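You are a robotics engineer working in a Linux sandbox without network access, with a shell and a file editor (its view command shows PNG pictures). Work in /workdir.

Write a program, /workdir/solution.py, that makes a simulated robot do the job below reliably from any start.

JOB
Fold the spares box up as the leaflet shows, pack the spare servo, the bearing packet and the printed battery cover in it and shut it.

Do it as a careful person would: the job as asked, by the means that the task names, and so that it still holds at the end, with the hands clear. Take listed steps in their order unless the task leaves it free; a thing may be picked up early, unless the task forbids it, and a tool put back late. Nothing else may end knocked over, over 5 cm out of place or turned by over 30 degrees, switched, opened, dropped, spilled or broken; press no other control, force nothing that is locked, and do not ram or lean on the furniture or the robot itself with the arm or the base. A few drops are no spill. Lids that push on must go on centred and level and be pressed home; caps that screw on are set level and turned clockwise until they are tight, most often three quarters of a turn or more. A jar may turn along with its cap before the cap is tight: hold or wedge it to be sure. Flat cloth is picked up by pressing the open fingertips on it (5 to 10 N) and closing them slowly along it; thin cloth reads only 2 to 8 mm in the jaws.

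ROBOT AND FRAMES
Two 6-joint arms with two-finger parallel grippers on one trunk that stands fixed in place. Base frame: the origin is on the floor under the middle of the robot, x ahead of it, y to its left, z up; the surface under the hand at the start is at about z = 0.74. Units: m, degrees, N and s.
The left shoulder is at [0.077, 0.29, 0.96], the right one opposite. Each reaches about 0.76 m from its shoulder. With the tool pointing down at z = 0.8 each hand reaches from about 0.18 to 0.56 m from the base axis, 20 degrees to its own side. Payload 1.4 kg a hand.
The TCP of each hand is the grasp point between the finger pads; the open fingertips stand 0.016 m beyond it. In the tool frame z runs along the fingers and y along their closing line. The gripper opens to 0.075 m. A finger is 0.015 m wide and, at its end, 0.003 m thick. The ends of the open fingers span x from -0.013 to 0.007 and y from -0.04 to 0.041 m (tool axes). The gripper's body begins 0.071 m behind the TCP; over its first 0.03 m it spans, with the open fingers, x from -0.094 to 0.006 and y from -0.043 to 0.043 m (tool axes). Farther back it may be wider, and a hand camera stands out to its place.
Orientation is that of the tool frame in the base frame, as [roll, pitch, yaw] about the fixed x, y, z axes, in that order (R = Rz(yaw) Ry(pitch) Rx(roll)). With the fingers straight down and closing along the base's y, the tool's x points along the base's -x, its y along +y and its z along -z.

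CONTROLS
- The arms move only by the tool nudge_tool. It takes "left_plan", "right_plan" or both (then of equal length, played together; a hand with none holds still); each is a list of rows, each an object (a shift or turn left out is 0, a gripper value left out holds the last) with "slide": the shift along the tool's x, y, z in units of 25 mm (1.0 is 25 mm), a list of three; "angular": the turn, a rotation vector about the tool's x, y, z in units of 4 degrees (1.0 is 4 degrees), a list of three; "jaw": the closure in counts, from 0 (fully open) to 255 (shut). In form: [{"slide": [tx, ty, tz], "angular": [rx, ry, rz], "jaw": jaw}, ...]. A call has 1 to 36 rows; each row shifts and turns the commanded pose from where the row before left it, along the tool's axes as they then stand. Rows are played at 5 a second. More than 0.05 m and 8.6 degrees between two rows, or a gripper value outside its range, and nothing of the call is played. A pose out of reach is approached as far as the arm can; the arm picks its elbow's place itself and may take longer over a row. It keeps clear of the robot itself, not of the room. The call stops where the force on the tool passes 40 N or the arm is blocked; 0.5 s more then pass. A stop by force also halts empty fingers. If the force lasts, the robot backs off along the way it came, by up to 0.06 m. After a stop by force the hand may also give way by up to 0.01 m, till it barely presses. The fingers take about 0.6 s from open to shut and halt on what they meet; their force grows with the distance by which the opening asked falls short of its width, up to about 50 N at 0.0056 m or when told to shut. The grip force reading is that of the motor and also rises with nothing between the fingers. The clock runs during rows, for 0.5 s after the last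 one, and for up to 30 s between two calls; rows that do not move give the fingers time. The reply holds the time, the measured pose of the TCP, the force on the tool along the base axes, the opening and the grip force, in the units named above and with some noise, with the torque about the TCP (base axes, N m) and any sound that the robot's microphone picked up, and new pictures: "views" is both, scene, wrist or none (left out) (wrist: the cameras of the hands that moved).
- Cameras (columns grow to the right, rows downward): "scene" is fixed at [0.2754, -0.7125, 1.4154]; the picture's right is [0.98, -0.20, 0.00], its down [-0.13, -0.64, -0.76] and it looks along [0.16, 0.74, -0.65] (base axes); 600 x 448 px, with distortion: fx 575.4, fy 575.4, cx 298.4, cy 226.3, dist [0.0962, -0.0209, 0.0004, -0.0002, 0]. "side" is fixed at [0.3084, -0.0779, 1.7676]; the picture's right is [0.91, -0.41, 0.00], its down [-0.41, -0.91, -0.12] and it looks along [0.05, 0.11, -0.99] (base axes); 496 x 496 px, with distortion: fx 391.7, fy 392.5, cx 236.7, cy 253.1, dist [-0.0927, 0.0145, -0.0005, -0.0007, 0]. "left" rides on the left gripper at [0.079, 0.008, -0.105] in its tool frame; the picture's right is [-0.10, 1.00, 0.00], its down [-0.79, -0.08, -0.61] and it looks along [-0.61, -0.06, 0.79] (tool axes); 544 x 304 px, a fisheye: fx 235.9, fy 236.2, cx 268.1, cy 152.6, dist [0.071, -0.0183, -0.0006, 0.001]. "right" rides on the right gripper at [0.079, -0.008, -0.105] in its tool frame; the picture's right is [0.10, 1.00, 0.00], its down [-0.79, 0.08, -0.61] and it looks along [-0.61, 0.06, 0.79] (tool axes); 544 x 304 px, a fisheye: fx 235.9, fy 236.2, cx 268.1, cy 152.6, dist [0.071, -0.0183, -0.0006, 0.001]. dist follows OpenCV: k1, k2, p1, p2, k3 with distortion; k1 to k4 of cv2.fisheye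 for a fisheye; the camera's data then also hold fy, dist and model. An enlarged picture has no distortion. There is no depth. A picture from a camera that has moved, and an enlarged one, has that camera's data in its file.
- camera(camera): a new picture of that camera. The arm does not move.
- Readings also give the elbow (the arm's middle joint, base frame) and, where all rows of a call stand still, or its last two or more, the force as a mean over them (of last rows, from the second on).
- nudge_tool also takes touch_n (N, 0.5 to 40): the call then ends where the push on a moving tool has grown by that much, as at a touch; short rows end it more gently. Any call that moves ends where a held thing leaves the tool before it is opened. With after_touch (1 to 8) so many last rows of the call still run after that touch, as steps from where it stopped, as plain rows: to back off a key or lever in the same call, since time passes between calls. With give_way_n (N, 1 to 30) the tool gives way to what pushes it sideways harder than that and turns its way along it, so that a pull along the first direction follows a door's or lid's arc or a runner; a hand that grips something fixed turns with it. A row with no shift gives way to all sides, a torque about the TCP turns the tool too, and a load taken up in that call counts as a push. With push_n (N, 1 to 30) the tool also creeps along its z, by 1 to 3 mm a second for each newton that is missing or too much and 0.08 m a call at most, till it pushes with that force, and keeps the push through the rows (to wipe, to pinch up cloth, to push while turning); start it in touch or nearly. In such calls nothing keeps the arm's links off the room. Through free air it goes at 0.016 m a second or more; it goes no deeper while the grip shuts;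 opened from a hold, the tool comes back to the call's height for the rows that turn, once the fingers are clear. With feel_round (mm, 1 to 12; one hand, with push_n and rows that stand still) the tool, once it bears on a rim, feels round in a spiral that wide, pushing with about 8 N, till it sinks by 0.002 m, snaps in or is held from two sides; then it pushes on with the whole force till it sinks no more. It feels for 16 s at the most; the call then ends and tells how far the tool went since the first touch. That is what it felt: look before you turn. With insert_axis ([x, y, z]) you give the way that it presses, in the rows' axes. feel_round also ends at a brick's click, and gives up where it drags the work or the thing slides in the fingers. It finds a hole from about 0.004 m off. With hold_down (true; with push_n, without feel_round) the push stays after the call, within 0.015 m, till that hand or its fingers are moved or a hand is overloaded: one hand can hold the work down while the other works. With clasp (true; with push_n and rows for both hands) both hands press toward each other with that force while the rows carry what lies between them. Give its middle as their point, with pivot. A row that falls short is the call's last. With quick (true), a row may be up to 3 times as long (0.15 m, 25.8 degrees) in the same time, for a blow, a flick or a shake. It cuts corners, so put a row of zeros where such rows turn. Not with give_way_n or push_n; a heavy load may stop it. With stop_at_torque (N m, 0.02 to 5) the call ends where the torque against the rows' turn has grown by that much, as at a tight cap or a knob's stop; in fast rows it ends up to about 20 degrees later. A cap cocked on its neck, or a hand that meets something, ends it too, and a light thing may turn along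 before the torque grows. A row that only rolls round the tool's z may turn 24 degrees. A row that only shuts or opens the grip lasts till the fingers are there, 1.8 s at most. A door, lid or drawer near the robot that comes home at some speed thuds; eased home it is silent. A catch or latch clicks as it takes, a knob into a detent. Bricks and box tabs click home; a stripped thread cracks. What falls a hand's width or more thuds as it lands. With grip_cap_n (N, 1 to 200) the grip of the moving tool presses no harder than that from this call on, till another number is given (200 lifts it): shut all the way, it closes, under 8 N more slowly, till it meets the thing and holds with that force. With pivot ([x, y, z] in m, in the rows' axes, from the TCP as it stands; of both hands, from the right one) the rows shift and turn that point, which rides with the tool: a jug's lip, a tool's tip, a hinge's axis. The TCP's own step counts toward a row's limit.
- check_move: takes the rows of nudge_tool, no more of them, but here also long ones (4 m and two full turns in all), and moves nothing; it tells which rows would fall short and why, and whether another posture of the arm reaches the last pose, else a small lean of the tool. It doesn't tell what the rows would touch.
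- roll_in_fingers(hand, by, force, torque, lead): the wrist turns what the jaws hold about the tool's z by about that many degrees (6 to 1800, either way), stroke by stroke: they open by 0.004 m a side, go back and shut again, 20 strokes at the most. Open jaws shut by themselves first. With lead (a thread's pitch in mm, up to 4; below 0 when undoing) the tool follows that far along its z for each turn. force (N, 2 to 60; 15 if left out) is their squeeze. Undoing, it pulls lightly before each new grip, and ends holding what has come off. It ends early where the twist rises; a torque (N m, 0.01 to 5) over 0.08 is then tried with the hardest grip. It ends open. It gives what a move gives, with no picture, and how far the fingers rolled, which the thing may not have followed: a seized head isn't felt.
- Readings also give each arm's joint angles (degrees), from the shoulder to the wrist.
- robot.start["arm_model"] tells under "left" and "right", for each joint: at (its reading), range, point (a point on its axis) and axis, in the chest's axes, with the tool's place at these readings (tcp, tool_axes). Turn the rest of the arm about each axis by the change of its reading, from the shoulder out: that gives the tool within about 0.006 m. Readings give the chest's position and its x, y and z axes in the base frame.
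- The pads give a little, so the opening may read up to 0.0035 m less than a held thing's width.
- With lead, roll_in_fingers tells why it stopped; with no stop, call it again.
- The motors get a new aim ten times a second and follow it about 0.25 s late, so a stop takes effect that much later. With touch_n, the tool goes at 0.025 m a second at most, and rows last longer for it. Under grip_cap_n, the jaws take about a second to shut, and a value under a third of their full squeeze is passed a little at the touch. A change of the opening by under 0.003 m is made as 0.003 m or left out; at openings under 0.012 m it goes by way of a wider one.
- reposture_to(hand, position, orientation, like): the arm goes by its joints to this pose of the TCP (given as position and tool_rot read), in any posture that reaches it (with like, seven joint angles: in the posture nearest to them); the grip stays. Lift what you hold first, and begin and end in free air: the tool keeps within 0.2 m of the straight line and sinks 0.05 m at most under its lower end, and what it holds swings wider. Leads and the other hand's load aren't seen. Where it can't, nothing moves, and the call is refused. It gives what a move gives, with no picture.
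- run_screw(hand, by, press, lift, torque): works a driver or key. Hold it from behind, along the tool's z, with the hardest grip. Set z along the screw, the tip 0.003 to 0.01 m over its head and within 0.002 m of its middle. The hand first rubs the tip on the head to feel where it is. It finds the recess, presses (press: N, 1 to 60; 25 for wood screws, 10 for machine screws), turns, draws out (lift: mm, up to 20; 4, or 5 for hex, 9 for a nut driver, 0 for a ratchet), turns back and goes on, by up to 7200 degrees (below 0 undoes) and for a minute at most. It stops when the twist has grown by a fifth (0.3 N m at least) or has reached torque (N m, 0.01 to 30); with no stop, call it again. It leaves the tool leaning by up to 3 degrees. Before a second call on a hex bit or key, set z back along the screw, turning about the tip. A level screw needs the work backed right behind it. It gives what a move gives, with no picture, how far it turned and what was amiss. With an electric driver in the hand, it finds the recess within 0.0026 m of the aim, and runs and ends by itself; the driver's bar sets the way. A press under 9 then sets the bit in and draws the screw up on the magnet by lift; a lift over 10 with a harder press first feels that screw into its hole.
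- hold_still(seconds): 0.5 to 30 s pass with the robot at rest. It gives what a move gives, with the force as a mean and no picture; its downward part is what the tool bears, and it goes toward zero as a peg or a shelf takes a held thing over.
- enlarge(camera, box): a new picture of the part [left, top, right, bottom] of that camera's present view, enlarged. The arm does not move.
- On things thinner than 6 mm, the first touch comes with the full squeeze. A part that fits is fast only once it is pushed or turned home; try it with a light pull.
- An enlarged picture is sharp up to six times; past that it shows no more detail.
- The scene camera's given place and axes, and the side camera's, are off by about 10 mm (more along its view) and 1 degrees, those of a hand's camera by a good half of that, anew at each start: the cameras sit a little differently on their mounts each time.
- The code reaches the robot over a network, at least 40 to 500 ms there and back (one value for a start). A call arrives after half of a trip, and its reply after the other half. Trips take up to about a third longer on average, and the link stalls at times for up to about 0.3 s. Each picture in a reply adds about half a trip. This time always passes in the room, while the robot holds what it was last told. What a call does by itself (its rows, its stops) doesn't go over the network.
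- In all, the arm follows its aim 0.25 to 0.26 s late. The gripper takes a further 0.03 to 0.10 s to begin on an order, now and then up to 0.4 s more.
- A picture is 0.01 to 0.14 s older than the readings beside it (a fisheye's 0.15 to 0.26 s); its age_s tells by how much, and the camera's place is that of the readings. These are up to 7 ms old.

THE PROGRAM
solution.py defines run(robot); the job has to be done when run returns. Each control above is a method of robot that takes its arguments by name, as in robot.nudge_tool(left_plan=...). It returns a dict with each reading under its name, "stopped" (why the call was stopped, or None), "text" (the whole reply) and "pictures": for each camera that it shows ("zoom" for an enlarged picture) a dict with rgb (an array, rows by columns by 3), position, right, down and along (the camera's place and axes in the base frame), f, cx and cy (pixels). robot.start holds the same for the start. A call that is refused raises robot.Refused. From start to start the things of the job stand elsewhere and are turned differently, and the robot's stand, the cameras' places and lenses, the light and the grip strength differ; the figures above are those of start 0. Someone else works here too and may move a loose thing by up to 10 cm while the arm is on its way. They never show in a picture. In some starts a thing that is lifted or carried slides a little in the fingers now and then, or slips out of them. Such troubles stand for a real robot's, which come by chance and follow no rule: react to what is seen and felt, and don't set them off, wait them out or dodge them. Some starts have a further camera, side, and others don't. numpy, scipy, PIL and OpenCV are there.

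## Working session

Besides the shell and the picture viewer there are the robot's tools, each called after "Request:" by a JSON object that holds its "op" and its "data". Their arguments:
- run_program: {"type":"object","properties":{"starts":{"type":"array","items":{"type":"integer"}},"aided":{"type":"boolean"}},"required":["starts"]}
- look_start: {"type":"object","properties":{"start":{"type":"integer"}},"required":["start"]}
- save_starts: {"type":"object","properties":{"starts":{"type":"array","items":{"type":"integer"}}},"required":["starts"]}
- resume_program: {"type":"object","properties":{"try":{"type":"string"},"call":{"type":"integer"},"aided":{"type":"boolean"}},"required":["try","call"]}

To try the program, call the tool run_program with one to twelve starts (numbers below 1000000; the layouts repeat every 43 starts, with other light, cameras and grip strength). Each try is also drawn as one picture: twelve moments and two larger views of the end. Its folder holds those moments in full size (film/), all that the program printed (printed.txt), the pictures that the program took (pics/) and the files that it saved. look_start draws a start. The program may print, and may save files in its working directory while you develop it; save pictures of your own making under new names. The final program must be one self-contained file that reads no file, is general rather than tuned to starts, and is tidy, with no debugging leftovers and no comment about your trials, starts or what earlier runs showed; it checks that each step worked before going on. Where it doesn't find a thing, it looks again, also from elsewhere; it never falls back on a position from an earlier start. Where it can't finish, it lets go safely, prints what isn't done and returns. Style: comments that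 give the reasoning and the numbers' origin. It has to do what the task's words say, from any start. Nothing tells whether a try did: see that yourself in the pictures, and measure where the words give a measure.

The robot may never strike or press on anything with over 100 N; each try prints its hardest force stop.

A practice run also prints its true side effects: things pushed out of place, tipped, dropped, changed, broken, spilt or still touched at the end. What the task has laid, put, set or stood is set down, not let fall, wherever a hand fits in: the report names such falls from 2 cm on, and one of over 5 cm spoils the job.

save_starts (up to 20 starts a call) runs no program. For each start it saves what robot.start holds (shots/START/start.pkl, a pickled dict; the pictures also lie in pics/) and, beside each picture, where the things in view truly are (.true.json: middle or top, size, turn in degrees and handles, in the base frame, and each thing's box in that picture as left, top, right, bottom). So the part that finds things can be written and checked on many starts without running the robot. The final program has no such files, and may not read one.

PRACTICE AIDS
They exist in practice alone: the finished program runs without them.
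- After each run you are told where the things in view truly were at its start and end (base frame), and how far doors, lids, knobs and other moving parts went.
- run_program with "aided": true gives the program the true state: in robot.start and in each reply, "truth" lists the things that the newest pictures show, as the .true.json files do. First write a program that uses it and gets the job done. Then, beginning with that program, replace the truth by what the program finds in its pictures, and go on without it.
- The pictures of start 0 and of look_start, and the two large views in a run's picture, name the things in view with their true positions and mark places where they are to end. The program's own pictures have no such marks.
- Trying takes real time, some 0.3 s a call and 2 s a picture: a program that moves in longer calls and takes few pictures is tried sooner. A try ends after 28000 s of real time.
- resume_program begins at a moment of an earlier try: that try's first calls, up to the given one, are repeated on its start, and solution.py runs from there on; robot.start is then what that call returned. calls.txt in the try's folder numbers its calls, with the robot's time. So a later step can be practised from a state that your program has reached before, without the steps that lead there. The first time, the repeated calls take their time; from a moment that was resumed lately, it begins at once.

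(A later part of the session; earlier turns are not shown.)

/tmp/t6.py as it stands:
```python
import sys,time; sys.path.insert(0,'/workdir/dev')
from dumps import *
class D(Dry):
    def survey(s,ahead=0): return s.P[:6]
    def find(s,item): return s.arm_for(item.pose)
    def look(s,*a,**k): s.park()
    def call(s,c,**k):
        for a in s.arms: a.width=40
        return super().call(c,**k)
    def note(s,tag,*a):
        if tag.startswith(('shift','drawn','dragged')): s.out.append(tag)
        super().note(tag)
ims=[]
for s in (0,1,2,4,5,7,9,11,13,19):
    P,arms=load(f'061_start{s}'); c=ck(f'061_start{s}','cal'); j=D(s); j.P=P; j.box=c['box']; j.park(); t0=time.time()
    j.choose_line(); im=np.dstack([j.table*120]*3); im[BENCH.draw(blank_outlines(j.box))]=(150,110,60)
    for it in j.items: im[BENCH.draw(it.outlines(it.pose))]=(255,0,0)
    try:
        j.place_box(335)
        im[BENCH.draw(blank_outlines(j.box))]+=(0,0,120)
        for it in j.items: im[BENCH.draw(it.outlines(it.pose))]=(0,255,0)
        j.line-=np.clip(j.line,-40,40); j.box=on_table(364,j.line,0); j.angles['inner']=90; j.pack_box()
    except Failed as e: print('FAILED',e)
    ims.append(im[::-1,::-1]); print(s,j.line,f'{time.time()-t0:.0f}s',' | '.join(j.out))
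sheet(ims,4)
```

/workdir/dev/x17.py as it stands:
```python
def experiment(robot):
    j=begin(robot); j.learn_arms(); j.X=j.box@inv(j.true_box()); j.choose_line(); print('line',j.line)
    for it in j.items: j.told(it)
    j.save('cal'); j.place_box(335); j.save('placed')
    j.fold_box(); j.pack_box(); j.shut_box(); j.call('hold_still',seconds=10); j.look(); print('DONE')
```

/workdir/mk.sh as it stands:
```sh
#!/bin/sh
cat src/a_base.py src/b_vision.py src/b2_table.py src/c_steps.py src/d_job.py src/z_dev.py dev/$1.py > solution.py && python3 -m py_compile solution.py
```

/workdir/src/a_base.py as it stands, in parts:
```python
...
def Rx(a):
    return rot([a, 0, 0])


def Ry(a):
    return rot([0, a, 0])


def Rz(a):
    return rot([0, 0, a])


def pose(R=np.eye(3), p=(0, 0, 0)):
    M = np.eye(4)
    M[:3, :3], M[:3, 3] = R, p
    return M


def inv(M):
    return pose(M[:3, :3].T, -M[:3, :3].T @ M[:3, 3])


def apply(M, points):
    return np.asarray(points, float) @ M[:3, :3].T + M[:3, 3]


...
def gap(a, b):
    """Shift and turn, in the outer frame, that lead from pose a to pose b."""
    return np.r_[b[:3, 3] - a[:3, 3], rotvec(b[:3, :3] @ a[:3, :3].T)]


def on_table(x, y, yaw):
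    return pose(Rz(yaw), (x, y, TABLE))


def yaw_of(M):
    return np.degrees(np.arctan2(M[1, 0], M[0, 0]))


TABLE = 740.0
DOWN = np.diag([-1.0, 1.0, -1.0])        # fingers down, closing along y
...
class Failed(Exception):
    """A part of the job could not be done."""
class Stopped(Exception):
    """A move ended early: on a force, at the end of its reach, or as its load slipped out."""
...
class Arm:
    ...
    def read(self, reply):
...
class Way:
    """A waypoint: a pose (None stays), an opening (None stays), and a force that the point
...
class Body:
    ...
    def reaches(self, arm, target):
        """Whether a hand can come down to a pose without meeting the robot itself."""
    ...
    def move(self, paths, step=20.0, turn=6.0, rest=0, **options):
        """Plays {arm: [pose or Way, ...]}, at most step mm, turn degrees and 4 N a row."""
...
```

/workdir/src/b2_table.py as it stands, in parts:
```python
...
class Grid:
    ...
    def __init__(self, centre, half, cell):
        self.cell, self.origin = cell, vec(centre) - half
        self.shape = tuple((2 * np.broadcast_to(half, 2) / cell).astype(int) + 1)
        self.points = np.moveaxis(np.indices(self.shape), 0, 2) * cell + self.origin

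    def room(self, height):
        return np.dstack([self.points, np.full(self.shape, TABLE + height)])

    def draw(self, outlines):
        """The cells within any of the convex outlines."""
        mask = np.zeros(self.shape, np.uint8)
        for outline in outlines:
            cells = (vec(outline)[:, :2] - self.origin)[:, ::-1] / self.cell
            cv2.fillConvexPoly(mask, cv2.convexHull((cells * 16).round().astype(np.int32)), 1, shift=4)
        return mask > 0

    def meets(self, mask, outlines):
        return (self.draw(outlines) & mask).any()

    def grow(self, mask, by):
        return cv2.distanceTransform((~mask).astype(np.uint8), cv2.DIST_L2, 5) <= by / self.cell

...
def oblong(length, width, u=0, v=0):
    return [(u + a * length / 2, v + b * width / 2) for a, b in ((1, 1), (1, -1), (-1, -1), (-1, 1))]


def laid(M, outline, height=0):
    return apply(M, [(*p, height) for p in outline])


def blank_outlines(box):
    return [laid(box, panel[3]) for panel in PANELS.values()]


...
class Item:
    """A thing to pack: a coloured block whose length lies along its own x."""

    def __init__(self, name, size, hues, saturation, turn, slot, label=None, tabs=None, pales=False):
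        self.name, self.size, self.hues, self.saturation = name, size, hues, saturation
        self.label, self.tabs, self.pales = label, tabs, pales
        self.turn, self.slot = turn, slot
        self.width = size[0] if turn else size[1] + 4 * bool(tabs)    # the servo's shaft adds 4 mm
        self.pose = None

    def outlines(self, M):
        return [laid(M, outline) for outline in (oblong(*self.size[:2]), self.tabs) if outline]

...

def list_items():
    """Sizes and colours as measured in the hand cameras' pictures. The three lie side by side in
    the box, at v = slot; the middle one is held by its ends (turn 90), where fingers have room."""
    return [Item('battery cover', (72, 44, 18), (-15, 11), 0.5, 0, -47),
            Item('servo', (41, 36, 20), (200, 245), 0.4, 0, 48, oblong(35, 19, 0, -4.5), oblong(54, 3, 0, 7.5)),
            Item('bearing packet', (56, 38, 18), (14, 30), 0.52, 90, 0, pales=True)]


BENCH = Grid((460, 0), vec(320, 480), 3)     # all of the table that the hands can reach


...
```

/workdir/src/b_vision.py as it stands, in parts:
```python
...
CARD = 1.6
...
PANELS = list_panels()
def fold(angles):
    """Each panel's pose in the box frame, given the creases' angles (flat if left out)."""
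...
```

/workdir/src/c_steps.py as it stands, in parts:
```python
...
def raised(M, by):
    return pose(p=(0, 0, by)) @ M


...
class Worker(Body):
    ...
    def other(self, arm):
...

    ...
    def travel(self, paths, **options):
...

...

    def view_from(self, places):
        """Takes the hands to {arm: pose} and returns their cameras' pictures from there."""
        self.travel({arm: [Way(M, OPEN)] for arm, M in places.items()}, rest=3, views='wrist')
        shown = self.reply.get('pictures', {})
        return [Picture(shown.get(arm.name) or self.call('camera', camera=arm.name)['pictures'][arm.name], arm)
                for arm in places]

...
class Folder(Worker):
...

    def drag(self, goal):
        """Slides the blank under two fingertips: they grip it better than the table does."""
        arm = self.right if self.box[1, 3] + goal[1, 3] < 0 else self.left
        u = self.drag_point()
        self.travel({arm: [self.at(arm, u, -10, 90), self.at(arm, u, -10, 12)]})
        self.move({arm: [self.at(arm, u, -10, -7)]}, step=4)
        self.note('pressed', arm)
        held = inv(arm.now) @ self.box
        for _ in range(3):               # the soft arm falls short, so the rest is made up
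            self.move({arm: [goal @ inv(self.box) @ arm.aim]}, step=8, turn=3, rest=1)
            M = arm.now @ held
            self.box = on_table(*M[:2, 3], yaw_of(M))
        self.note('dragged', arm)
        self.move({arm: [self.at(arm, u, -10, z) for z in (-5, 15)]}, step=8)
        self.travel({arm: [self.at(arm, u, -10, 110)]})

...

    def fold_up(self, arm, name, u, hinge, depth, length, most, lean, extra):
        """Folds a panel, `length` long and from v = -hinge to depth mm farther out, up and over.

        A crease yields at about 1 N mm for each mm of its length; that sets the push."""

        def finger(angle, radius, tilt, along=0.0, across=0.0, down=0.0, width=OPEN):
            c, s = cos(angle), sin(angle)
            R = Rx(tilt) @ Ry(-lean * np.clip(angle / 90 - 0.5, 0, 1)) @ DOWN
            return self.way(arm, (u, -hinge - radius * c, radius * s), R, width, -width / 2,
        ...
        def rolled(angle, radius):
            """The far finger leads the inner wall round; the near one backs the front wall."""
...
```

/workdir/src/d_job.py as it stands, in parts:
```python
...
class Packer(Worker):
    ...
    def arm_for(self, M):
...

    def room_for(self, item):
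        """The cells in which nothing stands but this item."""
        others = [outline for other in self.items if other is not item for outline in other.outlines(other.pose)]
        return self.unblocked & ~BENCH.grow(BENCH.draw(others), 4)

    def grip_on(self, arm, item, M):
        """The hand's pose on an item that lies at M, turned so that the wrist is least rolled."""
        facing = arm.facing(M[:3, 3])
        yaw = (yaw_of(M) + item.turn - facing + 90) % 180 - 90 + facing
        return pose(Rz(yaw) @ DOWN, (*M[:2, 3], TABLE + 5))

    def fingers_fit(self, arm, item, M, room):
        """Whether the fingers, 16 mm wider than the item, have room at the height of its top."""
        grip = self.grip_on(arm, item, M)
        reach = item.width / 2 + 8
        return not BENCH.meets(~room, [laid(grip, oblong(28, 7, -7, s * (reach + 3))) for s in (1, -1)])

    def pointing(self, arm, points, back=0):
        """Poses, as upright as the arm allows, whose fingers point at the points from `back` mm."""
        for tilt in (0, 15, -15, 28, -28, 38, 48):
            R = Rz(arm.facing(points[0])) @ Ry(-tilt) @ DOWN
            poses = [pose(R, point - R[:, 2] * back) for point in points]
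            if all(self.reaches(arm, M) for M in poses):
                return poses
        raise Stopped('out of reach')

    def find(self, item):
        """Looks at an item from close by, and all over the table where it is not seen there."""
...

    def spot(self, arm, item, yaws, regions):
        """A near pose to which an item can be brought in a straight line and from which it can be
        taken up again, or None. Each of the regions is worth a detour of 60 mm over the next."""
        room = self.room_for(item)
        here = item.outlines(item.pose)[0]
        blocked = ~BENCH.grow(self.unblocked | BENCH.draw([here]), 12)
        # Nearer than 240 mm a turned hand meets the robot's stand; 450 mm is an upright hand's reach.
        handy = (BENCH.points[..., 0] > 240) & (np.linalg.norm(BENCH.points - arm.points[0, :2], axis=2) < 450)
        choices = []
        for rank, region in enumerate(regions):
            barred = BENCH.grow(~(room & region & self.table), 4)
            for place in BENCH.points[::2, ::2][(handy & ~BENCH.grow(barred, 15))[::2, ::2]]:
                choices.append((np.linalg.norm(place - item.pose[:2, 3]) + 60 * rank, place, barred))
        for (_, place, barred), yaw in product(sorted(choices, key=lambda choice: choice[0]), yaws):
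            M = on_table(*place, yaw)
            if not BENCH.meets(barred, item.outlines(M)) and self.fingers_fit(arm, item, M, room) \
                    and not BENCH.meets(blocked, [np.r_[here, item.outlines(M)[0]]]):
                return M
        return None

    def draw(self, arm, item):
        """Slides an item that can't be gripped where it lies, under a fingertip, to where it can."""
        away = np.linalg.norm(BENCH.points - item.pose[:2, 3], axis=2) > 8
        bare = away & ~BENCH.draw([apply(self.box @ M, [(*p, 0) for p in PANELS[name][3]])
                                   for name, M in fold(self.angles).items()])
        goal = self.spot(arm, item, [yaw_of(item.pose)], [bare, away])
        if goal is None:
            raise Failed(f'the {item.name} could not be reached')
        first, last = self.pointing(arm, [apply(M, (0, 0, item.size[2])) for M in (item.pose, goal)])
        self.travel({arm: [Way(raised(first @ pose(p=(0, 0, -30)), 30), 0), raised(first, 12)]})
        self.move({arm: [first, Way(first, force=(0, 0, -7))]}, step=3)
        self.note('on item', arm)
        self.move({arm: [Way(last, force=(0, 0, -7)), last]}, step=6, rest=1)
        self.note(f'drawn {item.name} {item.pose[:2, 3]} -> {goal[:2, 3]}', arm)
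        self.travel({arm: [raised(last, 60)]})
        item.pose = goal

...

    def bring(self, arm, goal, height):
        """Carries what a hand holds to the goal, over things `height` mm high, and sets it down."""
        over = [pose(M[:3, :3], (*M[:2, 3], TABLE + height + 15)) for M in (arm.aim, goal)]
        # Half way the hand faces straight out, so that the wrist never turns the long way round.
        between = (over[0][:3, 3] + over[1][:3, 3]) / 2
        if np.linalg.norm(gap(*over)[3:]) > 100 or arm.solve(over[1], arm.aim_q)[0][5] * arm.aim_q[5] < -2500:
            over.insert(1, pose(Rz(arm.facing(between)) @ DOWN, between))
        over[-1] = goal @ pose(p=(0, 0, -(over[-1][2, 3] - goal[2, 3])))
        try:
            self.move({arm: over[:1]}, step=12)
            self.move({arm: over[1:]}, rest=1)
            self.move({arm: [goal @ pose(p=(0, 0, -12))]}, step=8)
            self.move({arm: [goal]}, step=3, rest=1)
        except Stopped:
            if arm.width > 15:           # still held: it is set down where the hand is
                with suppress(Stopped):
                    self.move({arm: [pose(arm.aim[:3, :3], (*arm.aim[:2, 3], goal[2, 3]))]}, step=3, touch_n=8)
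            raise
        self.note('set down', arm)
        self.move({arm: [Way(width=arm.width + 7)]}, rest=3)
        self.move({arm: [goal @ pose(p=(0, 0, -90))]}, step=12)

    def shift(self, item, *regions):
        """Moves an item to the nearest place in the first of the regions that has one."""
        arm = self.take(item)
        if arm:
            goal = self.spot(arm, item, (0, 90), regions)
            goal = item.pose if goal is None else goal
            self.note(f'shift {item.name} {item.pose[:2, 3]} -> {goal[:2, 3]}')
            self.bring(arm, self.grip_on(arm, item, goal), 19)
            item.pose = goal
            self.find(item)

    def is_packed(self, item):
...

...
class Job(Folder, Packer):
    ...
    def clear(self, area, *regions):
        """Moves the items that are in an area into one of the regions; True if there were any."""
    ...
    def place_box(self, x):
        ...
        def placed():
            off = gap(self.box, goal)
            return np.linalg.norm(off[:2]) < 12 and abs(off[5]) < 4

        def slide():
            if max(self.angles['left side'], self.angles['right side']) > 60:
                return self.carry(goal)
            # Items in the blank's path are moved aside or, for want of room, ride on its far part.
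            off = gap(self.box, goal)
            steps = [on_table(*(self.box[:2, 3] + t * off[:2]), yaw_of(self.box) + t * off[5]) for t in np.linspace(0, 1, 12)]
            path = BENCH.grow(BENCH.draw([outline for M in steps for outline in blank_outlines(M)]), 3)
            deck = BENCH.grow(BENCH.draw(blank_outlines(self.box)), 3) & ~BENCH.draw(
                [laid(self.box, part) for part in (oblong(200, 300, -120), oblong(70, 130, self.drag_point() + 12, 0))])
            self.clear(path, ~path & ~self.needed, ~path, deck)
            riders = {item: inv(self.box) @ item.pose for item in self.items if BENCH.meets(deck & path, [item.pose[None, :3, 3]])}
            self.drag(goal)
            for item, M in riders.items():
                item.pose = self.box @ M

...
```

```bash
cd /workdir && ./lg 200 | grep -v "^ *[0-9]* \(blank\|cal\)"
```

```text
# runs/063_start0
line 0
 20 found battery cover [ 365 -235] 6 score 0.93 err [ 0 -2] -1 z9 t0
 20 found servo [252 199] -92 score 0.78 err [-3 2] 0 z10 t0
 20 found bearing packet [398 192] 92 score 0.96 err [-1 4] -2 z9 t0
== checkpoint cal call 20 t=74.3
 22 pressed | dbox[0 0 0] | R[ 18.9 -11 0.1] lag[ 1 1 -7 0 0 0] w75 g0 F[-1 -2 6]
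 25 dragged | dbox[ 6 -4.7 -12.9] | R[14 -3.3 1.6] lag[-15 -3 -9 -1 3 0] w75 g0 F[3 2 3]
 29 LOOK | dbox[ 5 -4.7 -12.9]
 31 pressed | dbox[0 0 0] | R[ 36.2 -10.5 0.5] lag[ 4 0 -8 0 -1 0] w75 g0 F[-1 0 6]
 34 dragged | dbox[ -1.9 3.9 -12.8] | R[40.2 -5.7 1.1] lag[-9 -1 -8 0 2 0] w75 g0 F[4 2 3]
 38 LOOK | dbox[ -1.9 3.9 -12.8]
 40 pressed | dbox[0 0 0] | L[40.5 9.9 1.7] lag[0 0 -9 0 0 0] w75 g0 F[ 1 0 5]
 43 dragged | dbox[ -2.7 8.6 -12.2] | L[41.8 10.4 3.4] lag[ -9 5 -10 1 2 0] w75 g0 F[ 4 -3 2]
 47 LOOK | dbox[ -2.7 8.6 -12.2]
 49 pressed | dbox[0 0 0] | L[38.6 10 1.9] lag[ 1 0 -9 0 0 0] w75 g0 F[-1 1 5]
 52 dragged | dbox[ -3.1 8.9 -12.2] | L[40.4 10 3.7] lag[-11 7 -11 2 3 0] w75 g0 F[ 3 -2 4]
 56 LOOK | dbox[ -4.2 9.8 -12.2]
FAILED the box could not be put straight
# runs/063_start7
line 0
 20 found battery cover [ 268 -234] 170 score 0.87 err [ 2 -2] 0 z9 t0
 20 found servo [203 132] 94 score 0.75 err [ 1 0] 0 z11 t5
 20 found bearing packet [331 206] 7 score 0.91 err [-1 -1] 1 z11 t0
== checkpoint cal call 20 t=72.2
 23 found servo [205 130] 96 score 0.70 err [ 3 -2] 1 z11 t5
 30 on item | dbox[ 0 0 0] | L[-179.8 62.4 21.7] lag[ 1 -2 -2 -1 0 0] w0 g46 F[-1 0 12]
 31 drawn servo [205.3 130.2] -> [242 132] | dbox[ 0 0 0] | L[-150.7 67.6 23.9] lag[ 9 -6 -4 -1 -3 0] w0 g46 F[0 1 2]
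 35 found servo [233 135] 96 score 0.77 err [ 3 -1] 0 z12 t0
 39 grip | dbox[-1 0 -0.3] | L[-155.6 67.7 1.3] lag[ 6 -3 4 -1 -1 1] w40 g14 F[1 0 2]
 39 shift servo [233.3 135.3] -> [392 174] | dbox[-1 0 -0.3]
 43 set down | dbox[-1 0 -0.3] | L[ 6.2 100.2 2 ] lag[ 4 -1 3 0 -1 0] w40 g15 F[0 0 0]
 48 found servo [389 169] 92 score 0.74 err [ 3 0] 2 z12 t0
 51 found bearing packet [332 206] 6 score 0.89 err [ 0 0] 0 z11 t0
 55 on item | dbox[-1 -1 0] | L[-52.6 135 17.6] lag[ 4 -1 0 0 -1 0] w23 g3 F[ 1 1 11]
 56 drawn bearing packet [331.8 206.3] -> [320 174] | dbox[ 0.7 -14 3.2] | L[-57.1 123.7 18.2] lag[ 1 -5 0 -2 0 0] w0 g46 F[-1 2 2]
 60 found bearing packet [323 186] 8 score 0.93 err [-1 -1] 0 z11 t0
 64 on item | dbox[ 1.6 -15 4 ] | L[-53.5 133.1 17.8] lag[ 3 -1 0 0 -1 0] w26 g3 F[ 1 -1 10]
 65 drawn bearing packet [323.4 185.9] -> [320 216] | dbox[ 1.6 -16 4 ] | L[-49.7 156.6 17.4] lag[-2 7 1 2 1 0] w0 g32 F[0 0 0]
 69 found bearing packet [323 199] 8 score 0.93 err [-1 1] 1 z11 t5
 73 on item | dbox[ 1.6 -15 4 ] | L[-55.1 142 17.5] lag[ 5 3 1 1 -1 0] w21 g4 F[ 0 -1 18]
 74 drawn bearing packet [323.4 198.7] -> [320 162] | dbox[ 3.4 -25.1 5.4] | L[-58.4 121.6 19.2] lag[ 4 -1 -1 0 -1 0] w0 g46 F[-1 0 2]
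 78 found bearing packet [322 186] 10 score 0.92 err [-1 -1] 1 z11 t5
 82 on item | dbox[ 3.4 -25.1 5.4] | L[-54.7 143.3 17.5] lag[ 5 1 0 0 -1 0] w30 g4 F[0 -1 11]
 83 drawn bearing packet [322.2 185.7] -> [320 150] | dbox[ 4.4 -25.1 5.4] | L[-63.9 113.9 18.9] lag[ 7 -5 -1 -1 -2 0] w0 g20 F[-1 2 1]
FAILED the bearing packet could not be reached
# runs/063_start9
line 0
 20 found battery cover [ 486 -186] 156 score 0.83 err [-1 -2] 4 z9 t0
 20 found servo [410 225] -3 score 0.81 err [ 1 0] 0 z11 t3
 20 found bearing packet [694 121] 7 score 0.94 err [-3 3] 0 z9 t0
== checkpoint cal call 20 t=72.4
 23 found servo [409 223] -4 score 0.79 err [ 1 -2] -1 z11 t3
 27 grip | dbox[ 0 0 0] | L[-135.5 144.3 1.1] lag[ 3 -2 4 0 0 0] w41 g11 F[-2 0 1]
 27 shift servo [409.2 223.1] -> [410 234] | dbox[ 0 0 0]
 31 set down | dbox[ 0 0 0] | L[-138.2 154.5 3.1] lag[ 2 -2 2 0 0 0] w41 g12 F[-1 -1 1]
 36 found servo [411 231] 0 score 0.80 err [ 1 -3] 0 z10 t0
 39 LOOK | dbox[ 0 0 0]
 41 pressed | dbox[0 0 0] | L[-78.4 9 0.9] lag[ 1 0 -8 0 0 0] w75 g0 F[0 -2 6]
 44 dragged bk=-2 fr=-1 | dbox[ 5 -28.6 -24.1] z11 t16 | L[-91.5 0.2 -6 ] lag[-4 -4 -1 0 1 0] w75 g0 F[ 1 -1 1]
 48 LOOK fr?=-1 Lfe=2 Rw=1 | dbox[ 6.1 -27.6 -24.3] z7 t5
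FAILED the battery cover was not found
```

View /workdir/runs/063_start9/film.png

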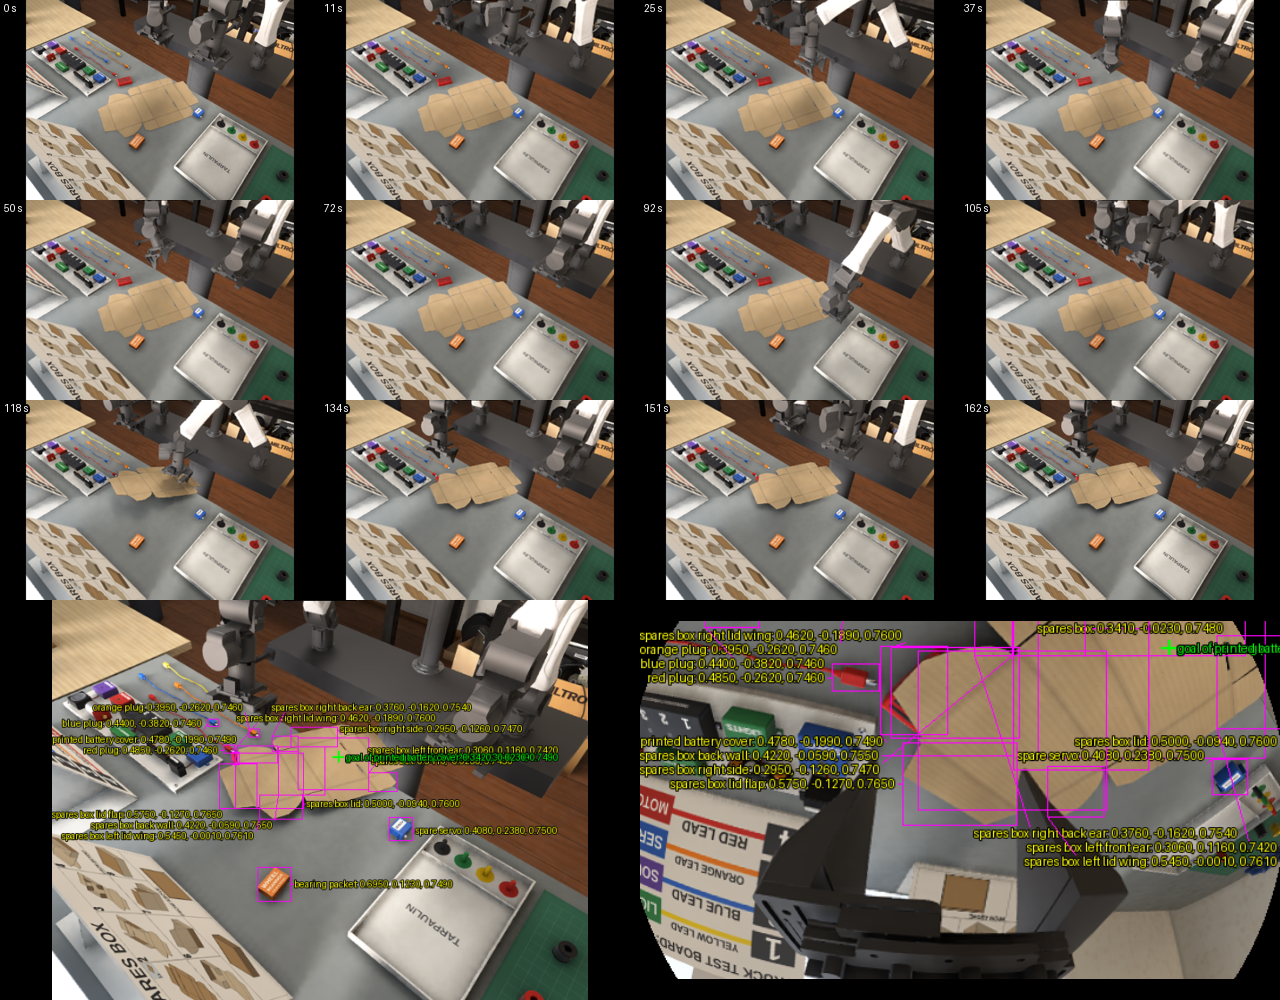

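```bash
cd /workdir && python3 - <<'E'
p='src/c_steps.py'; s=open(p).read()
a=s.index("    def drag(self, goal):"); b=s.index("    def fold_up(")
s=s[:a]+'''    def drag(self, places):
        """Slides the flat blank through a list of poses, a hand on each of its side panels."""

        def path(arm):
            points = [apply(M, (10, 108 * arm.side, CARD)) for M in places]
            farthest = max(np.linalg.norm(point[:2] - arm.points[0, :2]) for point in points)
            lean = np.clip((farthest - 410) / 3.3, 0, 30)        # each degree adds 3.3 mm of reach
            return [pose(Ry(-lean) @ Rx(-15 * arm.side) @ DOWN, point) for point in points]

        self.slide({arm: path(arm) for arm in self.arms}, 9)
        self.box = places[-1]

'''+s[b:]
s=s.replace('''    def view_from(self, places):''','''    def slide(self, paths, press):
        """Presses shut fingertips on a thing and draws it along {arm: poses}: they grip it better
        than the table does, whose friction (0.6) the soft arms are told to pull against."""

        def pulling(a, b):
            d = gap(a, b)[:2]
            return Way(b, force=(*(0.55 * press * d / max(np.linalg.norm(d), 1)), -press))

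        def play(legs, **options):
            self.move({arm: legs(path) for arm, path in paths.items()}, **options)

        play(lambda path: [Way(raised(path[0], z), 0) for z in (70, 12)], turn=7, grip_cap_n=200)
        play(lambda path: [path[0], Way(path[0], force=(0, 0, -press))], step=3)
        self.note('pressed', *paths)
        play(lambda path: [pulling(a, b) for a, b in zip(path, path[1:])], step=6, rest=2)
        self.note('slid', *paths)
        play(lambda path: [Way(path[-1], force=(0, 0, -3)), *(raised(path[-1], z) for z in (3, 15, 80))])

    def view_from(self, places):''')
open(p,'w').write(s)

p='src/d_job.py'; s=open(p).read()
a=s.index("    def room_for("); b=s.index("    def pointing(")
s=s[:a]+'''    def room_for(self, item):
        """The cells in which nothing stands but this item."""
        others = [outline for other in self.items if other is not item for outline in other.outlines(other.pose)]
        return self.unblocked & ~BENCH.grow(BENCH.draw(others), 4)

    def grip_on(self, M, turn):
        """The pose of the nearer hand on an item that lies at M, its wrist least rolled."""
        facing = self.arm_for(M).facing(M[:3, 3])
        yaw = (yaw_of(M) + turn - facing + 90) % 180 - 90 + facing
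        return pose(Rz(yaw) @ DOWN, (*M[:2, 3], TABLE + 5))

    def finger_places(self, item, M, turn):
        """What the fingers, 16 mm wider than the item, take up at the height of its top."""
        return [laid(self.grip_on(M, turn), oblong(28, 7, -7, s * (item.widths[turn] / 2 + 11))) for s in (1, -1)]

'''+s[b:]
s=s.replace('''    def spot(self, arm, item, yaws, regions):''','''    def spot(self, arm, item, yaws, regions, spare):''')
s=s.replace('''        room = self.room_for(item)
        here =''','''        taken = BENCH.grow(~self.room_for(item), spare)
        grips = BENCH.draw([place for other in self.items if other is not item
                            for place in self.finger_places(other, other.pose, other.turn)])
        here =''')
s=s.replace("barred = BENCH.grow(~(room & region & self.table), 4)","barred = BENCH.grow(taken | grips | ~region | ~self.table, 4)")
s=s.replace('''            if not BENCH.meets(barred, item.outlines(M)) and self.fingers_fit(arm, item, M, room) \\
''','''            if self.arm_for(M) is arm and not BENCH.meets(barred, item.outlines(M)) \\
                    and not BENCH.meets(taken, self.finger_places(item, M, item.turn)) \\
''')
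a=s.index("        away = np.linalg.norm"); b=s.index("    def bring(")
s=s[:a]+'''        away = ~BENCH.draw([laid(item.pose, oblong(4, 4))])
        bare = ~BENCH.draw([laid(self.box @ M, PANELS[name][3]) for name, M in fold(self.angles).items()])
        goal = self.spot(arm, item, [yaw_of(item.pose)], [away & bare, away], 6)
        if goal is None:
            raise Failed(f'the {item.name} could not be reached')
        self.note(f'draw {item.name} {item.pose[:2, 3]} -> {goal[:2, 3]}')
        ends = [apply(M, (0, 0, item.size[2])) for M in (item.pose, goal)]
        self.slide({arm: self.pointing(arm, np.linspace(*ends, 5))}, 7)
        item.pose = goal

    def take(self, item, turns):
        """Grips an item in one of the given ways. Returns the arm and the way, or None twice if
        the item turns out to lie in the box."""
        for _ in range(5):
            arm = self.find(item)
            if self.is_packed(item):
                return None, None
            ways = [turn for turn in turns
                    if not BENCH.meets(~self.room_for(item), self.finger_places(item, item.pose, turn))
                    and self.reaches(arm, self.grip_on(item.pose, turn))]
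            if ways and arm is self.arm_for(item.pose):
                break
            if not ways:
                self.draw(arm, item)
        else:
            raise Failed(f'the {item.name} could not be reached')
        grip = self.grip_on(item.pose, ways[0])
        self.travel({arm: [Way(raised(grip, z), item.widths[ways[0]] + 16) for z in (70, 30)]}, rest=1, grip_cap_n=200)
        self.move({arm: [grip]}, step=5, rest=1)
        self.move({arm: [Way(width=0)]}, rest=5, grip_cap_n=15)
        self.note('grip', arm)
        if arm.width < 15:
            raise Stopped('the grip has missed')
        return arm, ways[0]

'''+s[b:]
s=s.replace('''        arm = self.take(item)
        if arm:
            goal = self.spot(arm, item, (0, 90), regions)
''','''        arm, turn = self.take(item, item.widths)
        if arm:
            goal = self.spot(arm, item, (0, 90), regions, 0)
''').replace("self.bring(arm, self.grip_on(arm, item, goal), 19)","self.bring(arm, self.grip_on(goal, turn), 19)")
s=s.replace('''        arm = self.take(item)
        if arm:
            lean''','''        arm, _ = self.take(item, [item.turn])
        if arm:
            lean''')
a=s.index("            deck = BENCH.grow("); b=s.index("            for item, M in riders")
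s=s[:a]+'''            deck = BENCH.draw([laid(self.box, oblong(250, 170, 105))])
            self.clear(path, ~path & ~self.needed, ~path, deck)
            riders = {item: inv(self.box) @ item.pose for item in self.items if BENCH.meets(deck, item.outlines(item.pose))}
            self.drag(route(self.box, goal))
'''+s[b:]
s=s.replace('''            off = gap(self.box, goal)
            steps = [on_table(*(self.box[:2, 3] + t * off[:2]), yaw_of(self.box) + t * off[5]) for t in np.linspace(0, 1, 12)]
            path = BENCH.grow(BENCH.draw([outline for M in steps for outline in blank_outlines(M)]), 3)
''','''            path = BENCH.grow(BENCH.draw([outline for M in route(self.box, goal) for outline in blank_outlines(M)]), 5)
''')
s=s.replace("ride on its far part","ride on its middle")
open(p,'w').write(s)

p='src/a_base.py'; s=open(p).read()
s=s.replace('''TABLE = 740.0''','''def route(a, b):
    """Nine poses on the table, in even steps from a to b."""
    d = gap(a, b)
    return [on_table(*(a[:2, 3] + t * d[:2]), yaw_of(a) + t * d[5]) for t in np.linspace(0, 1, 9)]


TABLE = 740.0''')
open(p,'w').write(s)

p='src/b2_table.py'; s=open(p).read()
a=s.index("    def __init__(self, name, size"); b=s.index("    def outlines(")
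s=s[:a]+'''    def __init__(self, name, size, hues, saturation, widths, slot, label=None, tabs=None, pales=False):
        self.name, self.size, self.hues, self.saturation = name, size, hues, saturation
        self.label, self.tabs, self.pales = label, tabs, pales
        self.widths, self.turn, self.slot = widths, max(widths), slot
        self.pose = None

'''+s[b:]
a=s.index("def list_items"); b=s.index("BENCH = ")
s=s[:a]+'''def list_items():
    """Sizes and colours as measured in the hand cameras' pictures, and each one's width in the
    jaws by the hand's turn against it. They lie side by side in the box, at v = slot; the middle
    one goes in held by its ends (turn 90), where the fingers have room."""
    return [Item('battery cover', (72, 44, 18), (-15, 11), 0.5, {0: 44}, -47),
            Item('servo', (41, 36, 20), (200, 245), 0.4, {0: 40}, 48, oblong(35, 19, 0, -4.5), oblong(54, 3, 0, 7.5)),
            Item('bearing packet', (56, 38, 18), (14, 30), 0.52, {0: 38, 90: 56}, 0, pales=True)]


'''+s[b:]
open(p,'w').write(s)
E
sed -i "s/('shift','drawn','dragged')/('shift','draw','slid')/" /tmp/t6.py; python3 /tmp/t6.py; ./mk.sh x17
```

```text
0 0 3s slid | [packed]
1 0 3s shift battery cover [ 279.8 -108.6] -> [ 242. -156.] | slid | [packed]
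2 0 3s shift servo [228.1 190.3] -> [404. 204.] | slid | shift battery cover [ 319.6 -186.3] -> [ 320. -186.] | [packed]
4 0 3s shift battery cover [ 274.2 -204.8] -> [ 272. -216.] | shift bearing packet [389.2 147.9] -> [410. 174.] | slid | [packed]
5 -40 3s shift servo [342.5  83.9] -> [344. 114.] | slid | shift battery cover [ 464.1 -282.9] -> [ 452. -282.] | draw bearing packet [529.8 112.4] -> [458. 102.] | slid | [packed]
7 0 3s draw servo [203.9 130. ] -> [242. 132.] | slid | shift servo [242. 132.] -> [386. 126.] | shift bearing packet [330.8 205.3] -> [446. 126.] | slid | shift servo [337.   51.7] -> [290. 174.] | shift bearing packet [397.   50.1] -> [410. 174.] | [packed]
9 0 4s shift servo [409.3 223.2] -> [410. 234.] | slid | shift battery cover [ 487.  -186.8] -> [ 452. -192.] | draw bearing packet [694.5 118.7] -> [494. 186.] | slid | [packed]
11 0 3s shift battery cover [ 470.2 -145.7] -> [ 434. -174.] | draw bearing packet [574.2 240.4] -> [500. 216.] | slid | shift bearing packet [500. 216.] -> [398. 258.] | slid | [packed]
13 0 3s grip:l miss0 el28 lim7 | shift bearing packet [509.3  84. ] -> [476. 138.] | set down:l miss0 el38 lim16 | slid | [packed]
19 0 3s shift battery cover [ 396.8 -268.5] -> [ 398. -288.] | shift servo [244.2 118.8] -> [242. 132.] | grip:l miss0 el42 lim14 | shift bearing packet [508.7 132.7] -> [482. 144.] | slid | [packed]
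```

```bash
cd /workdir; ls; wc -l src/*.py dev/x17.py
```

```text
__pycache__
dev
lg
mk.sh
mont.py
pics
runs
shots
solution.py
src
src_old
start0
  292 src/a_base.py
  174 src/b2_table.py
  352 src/b_vision.py
  489 src/c_steps.py
  294 src/d_job.py
   93 src/z_dev.py
    5 dev/x17.py
 1699 total
```

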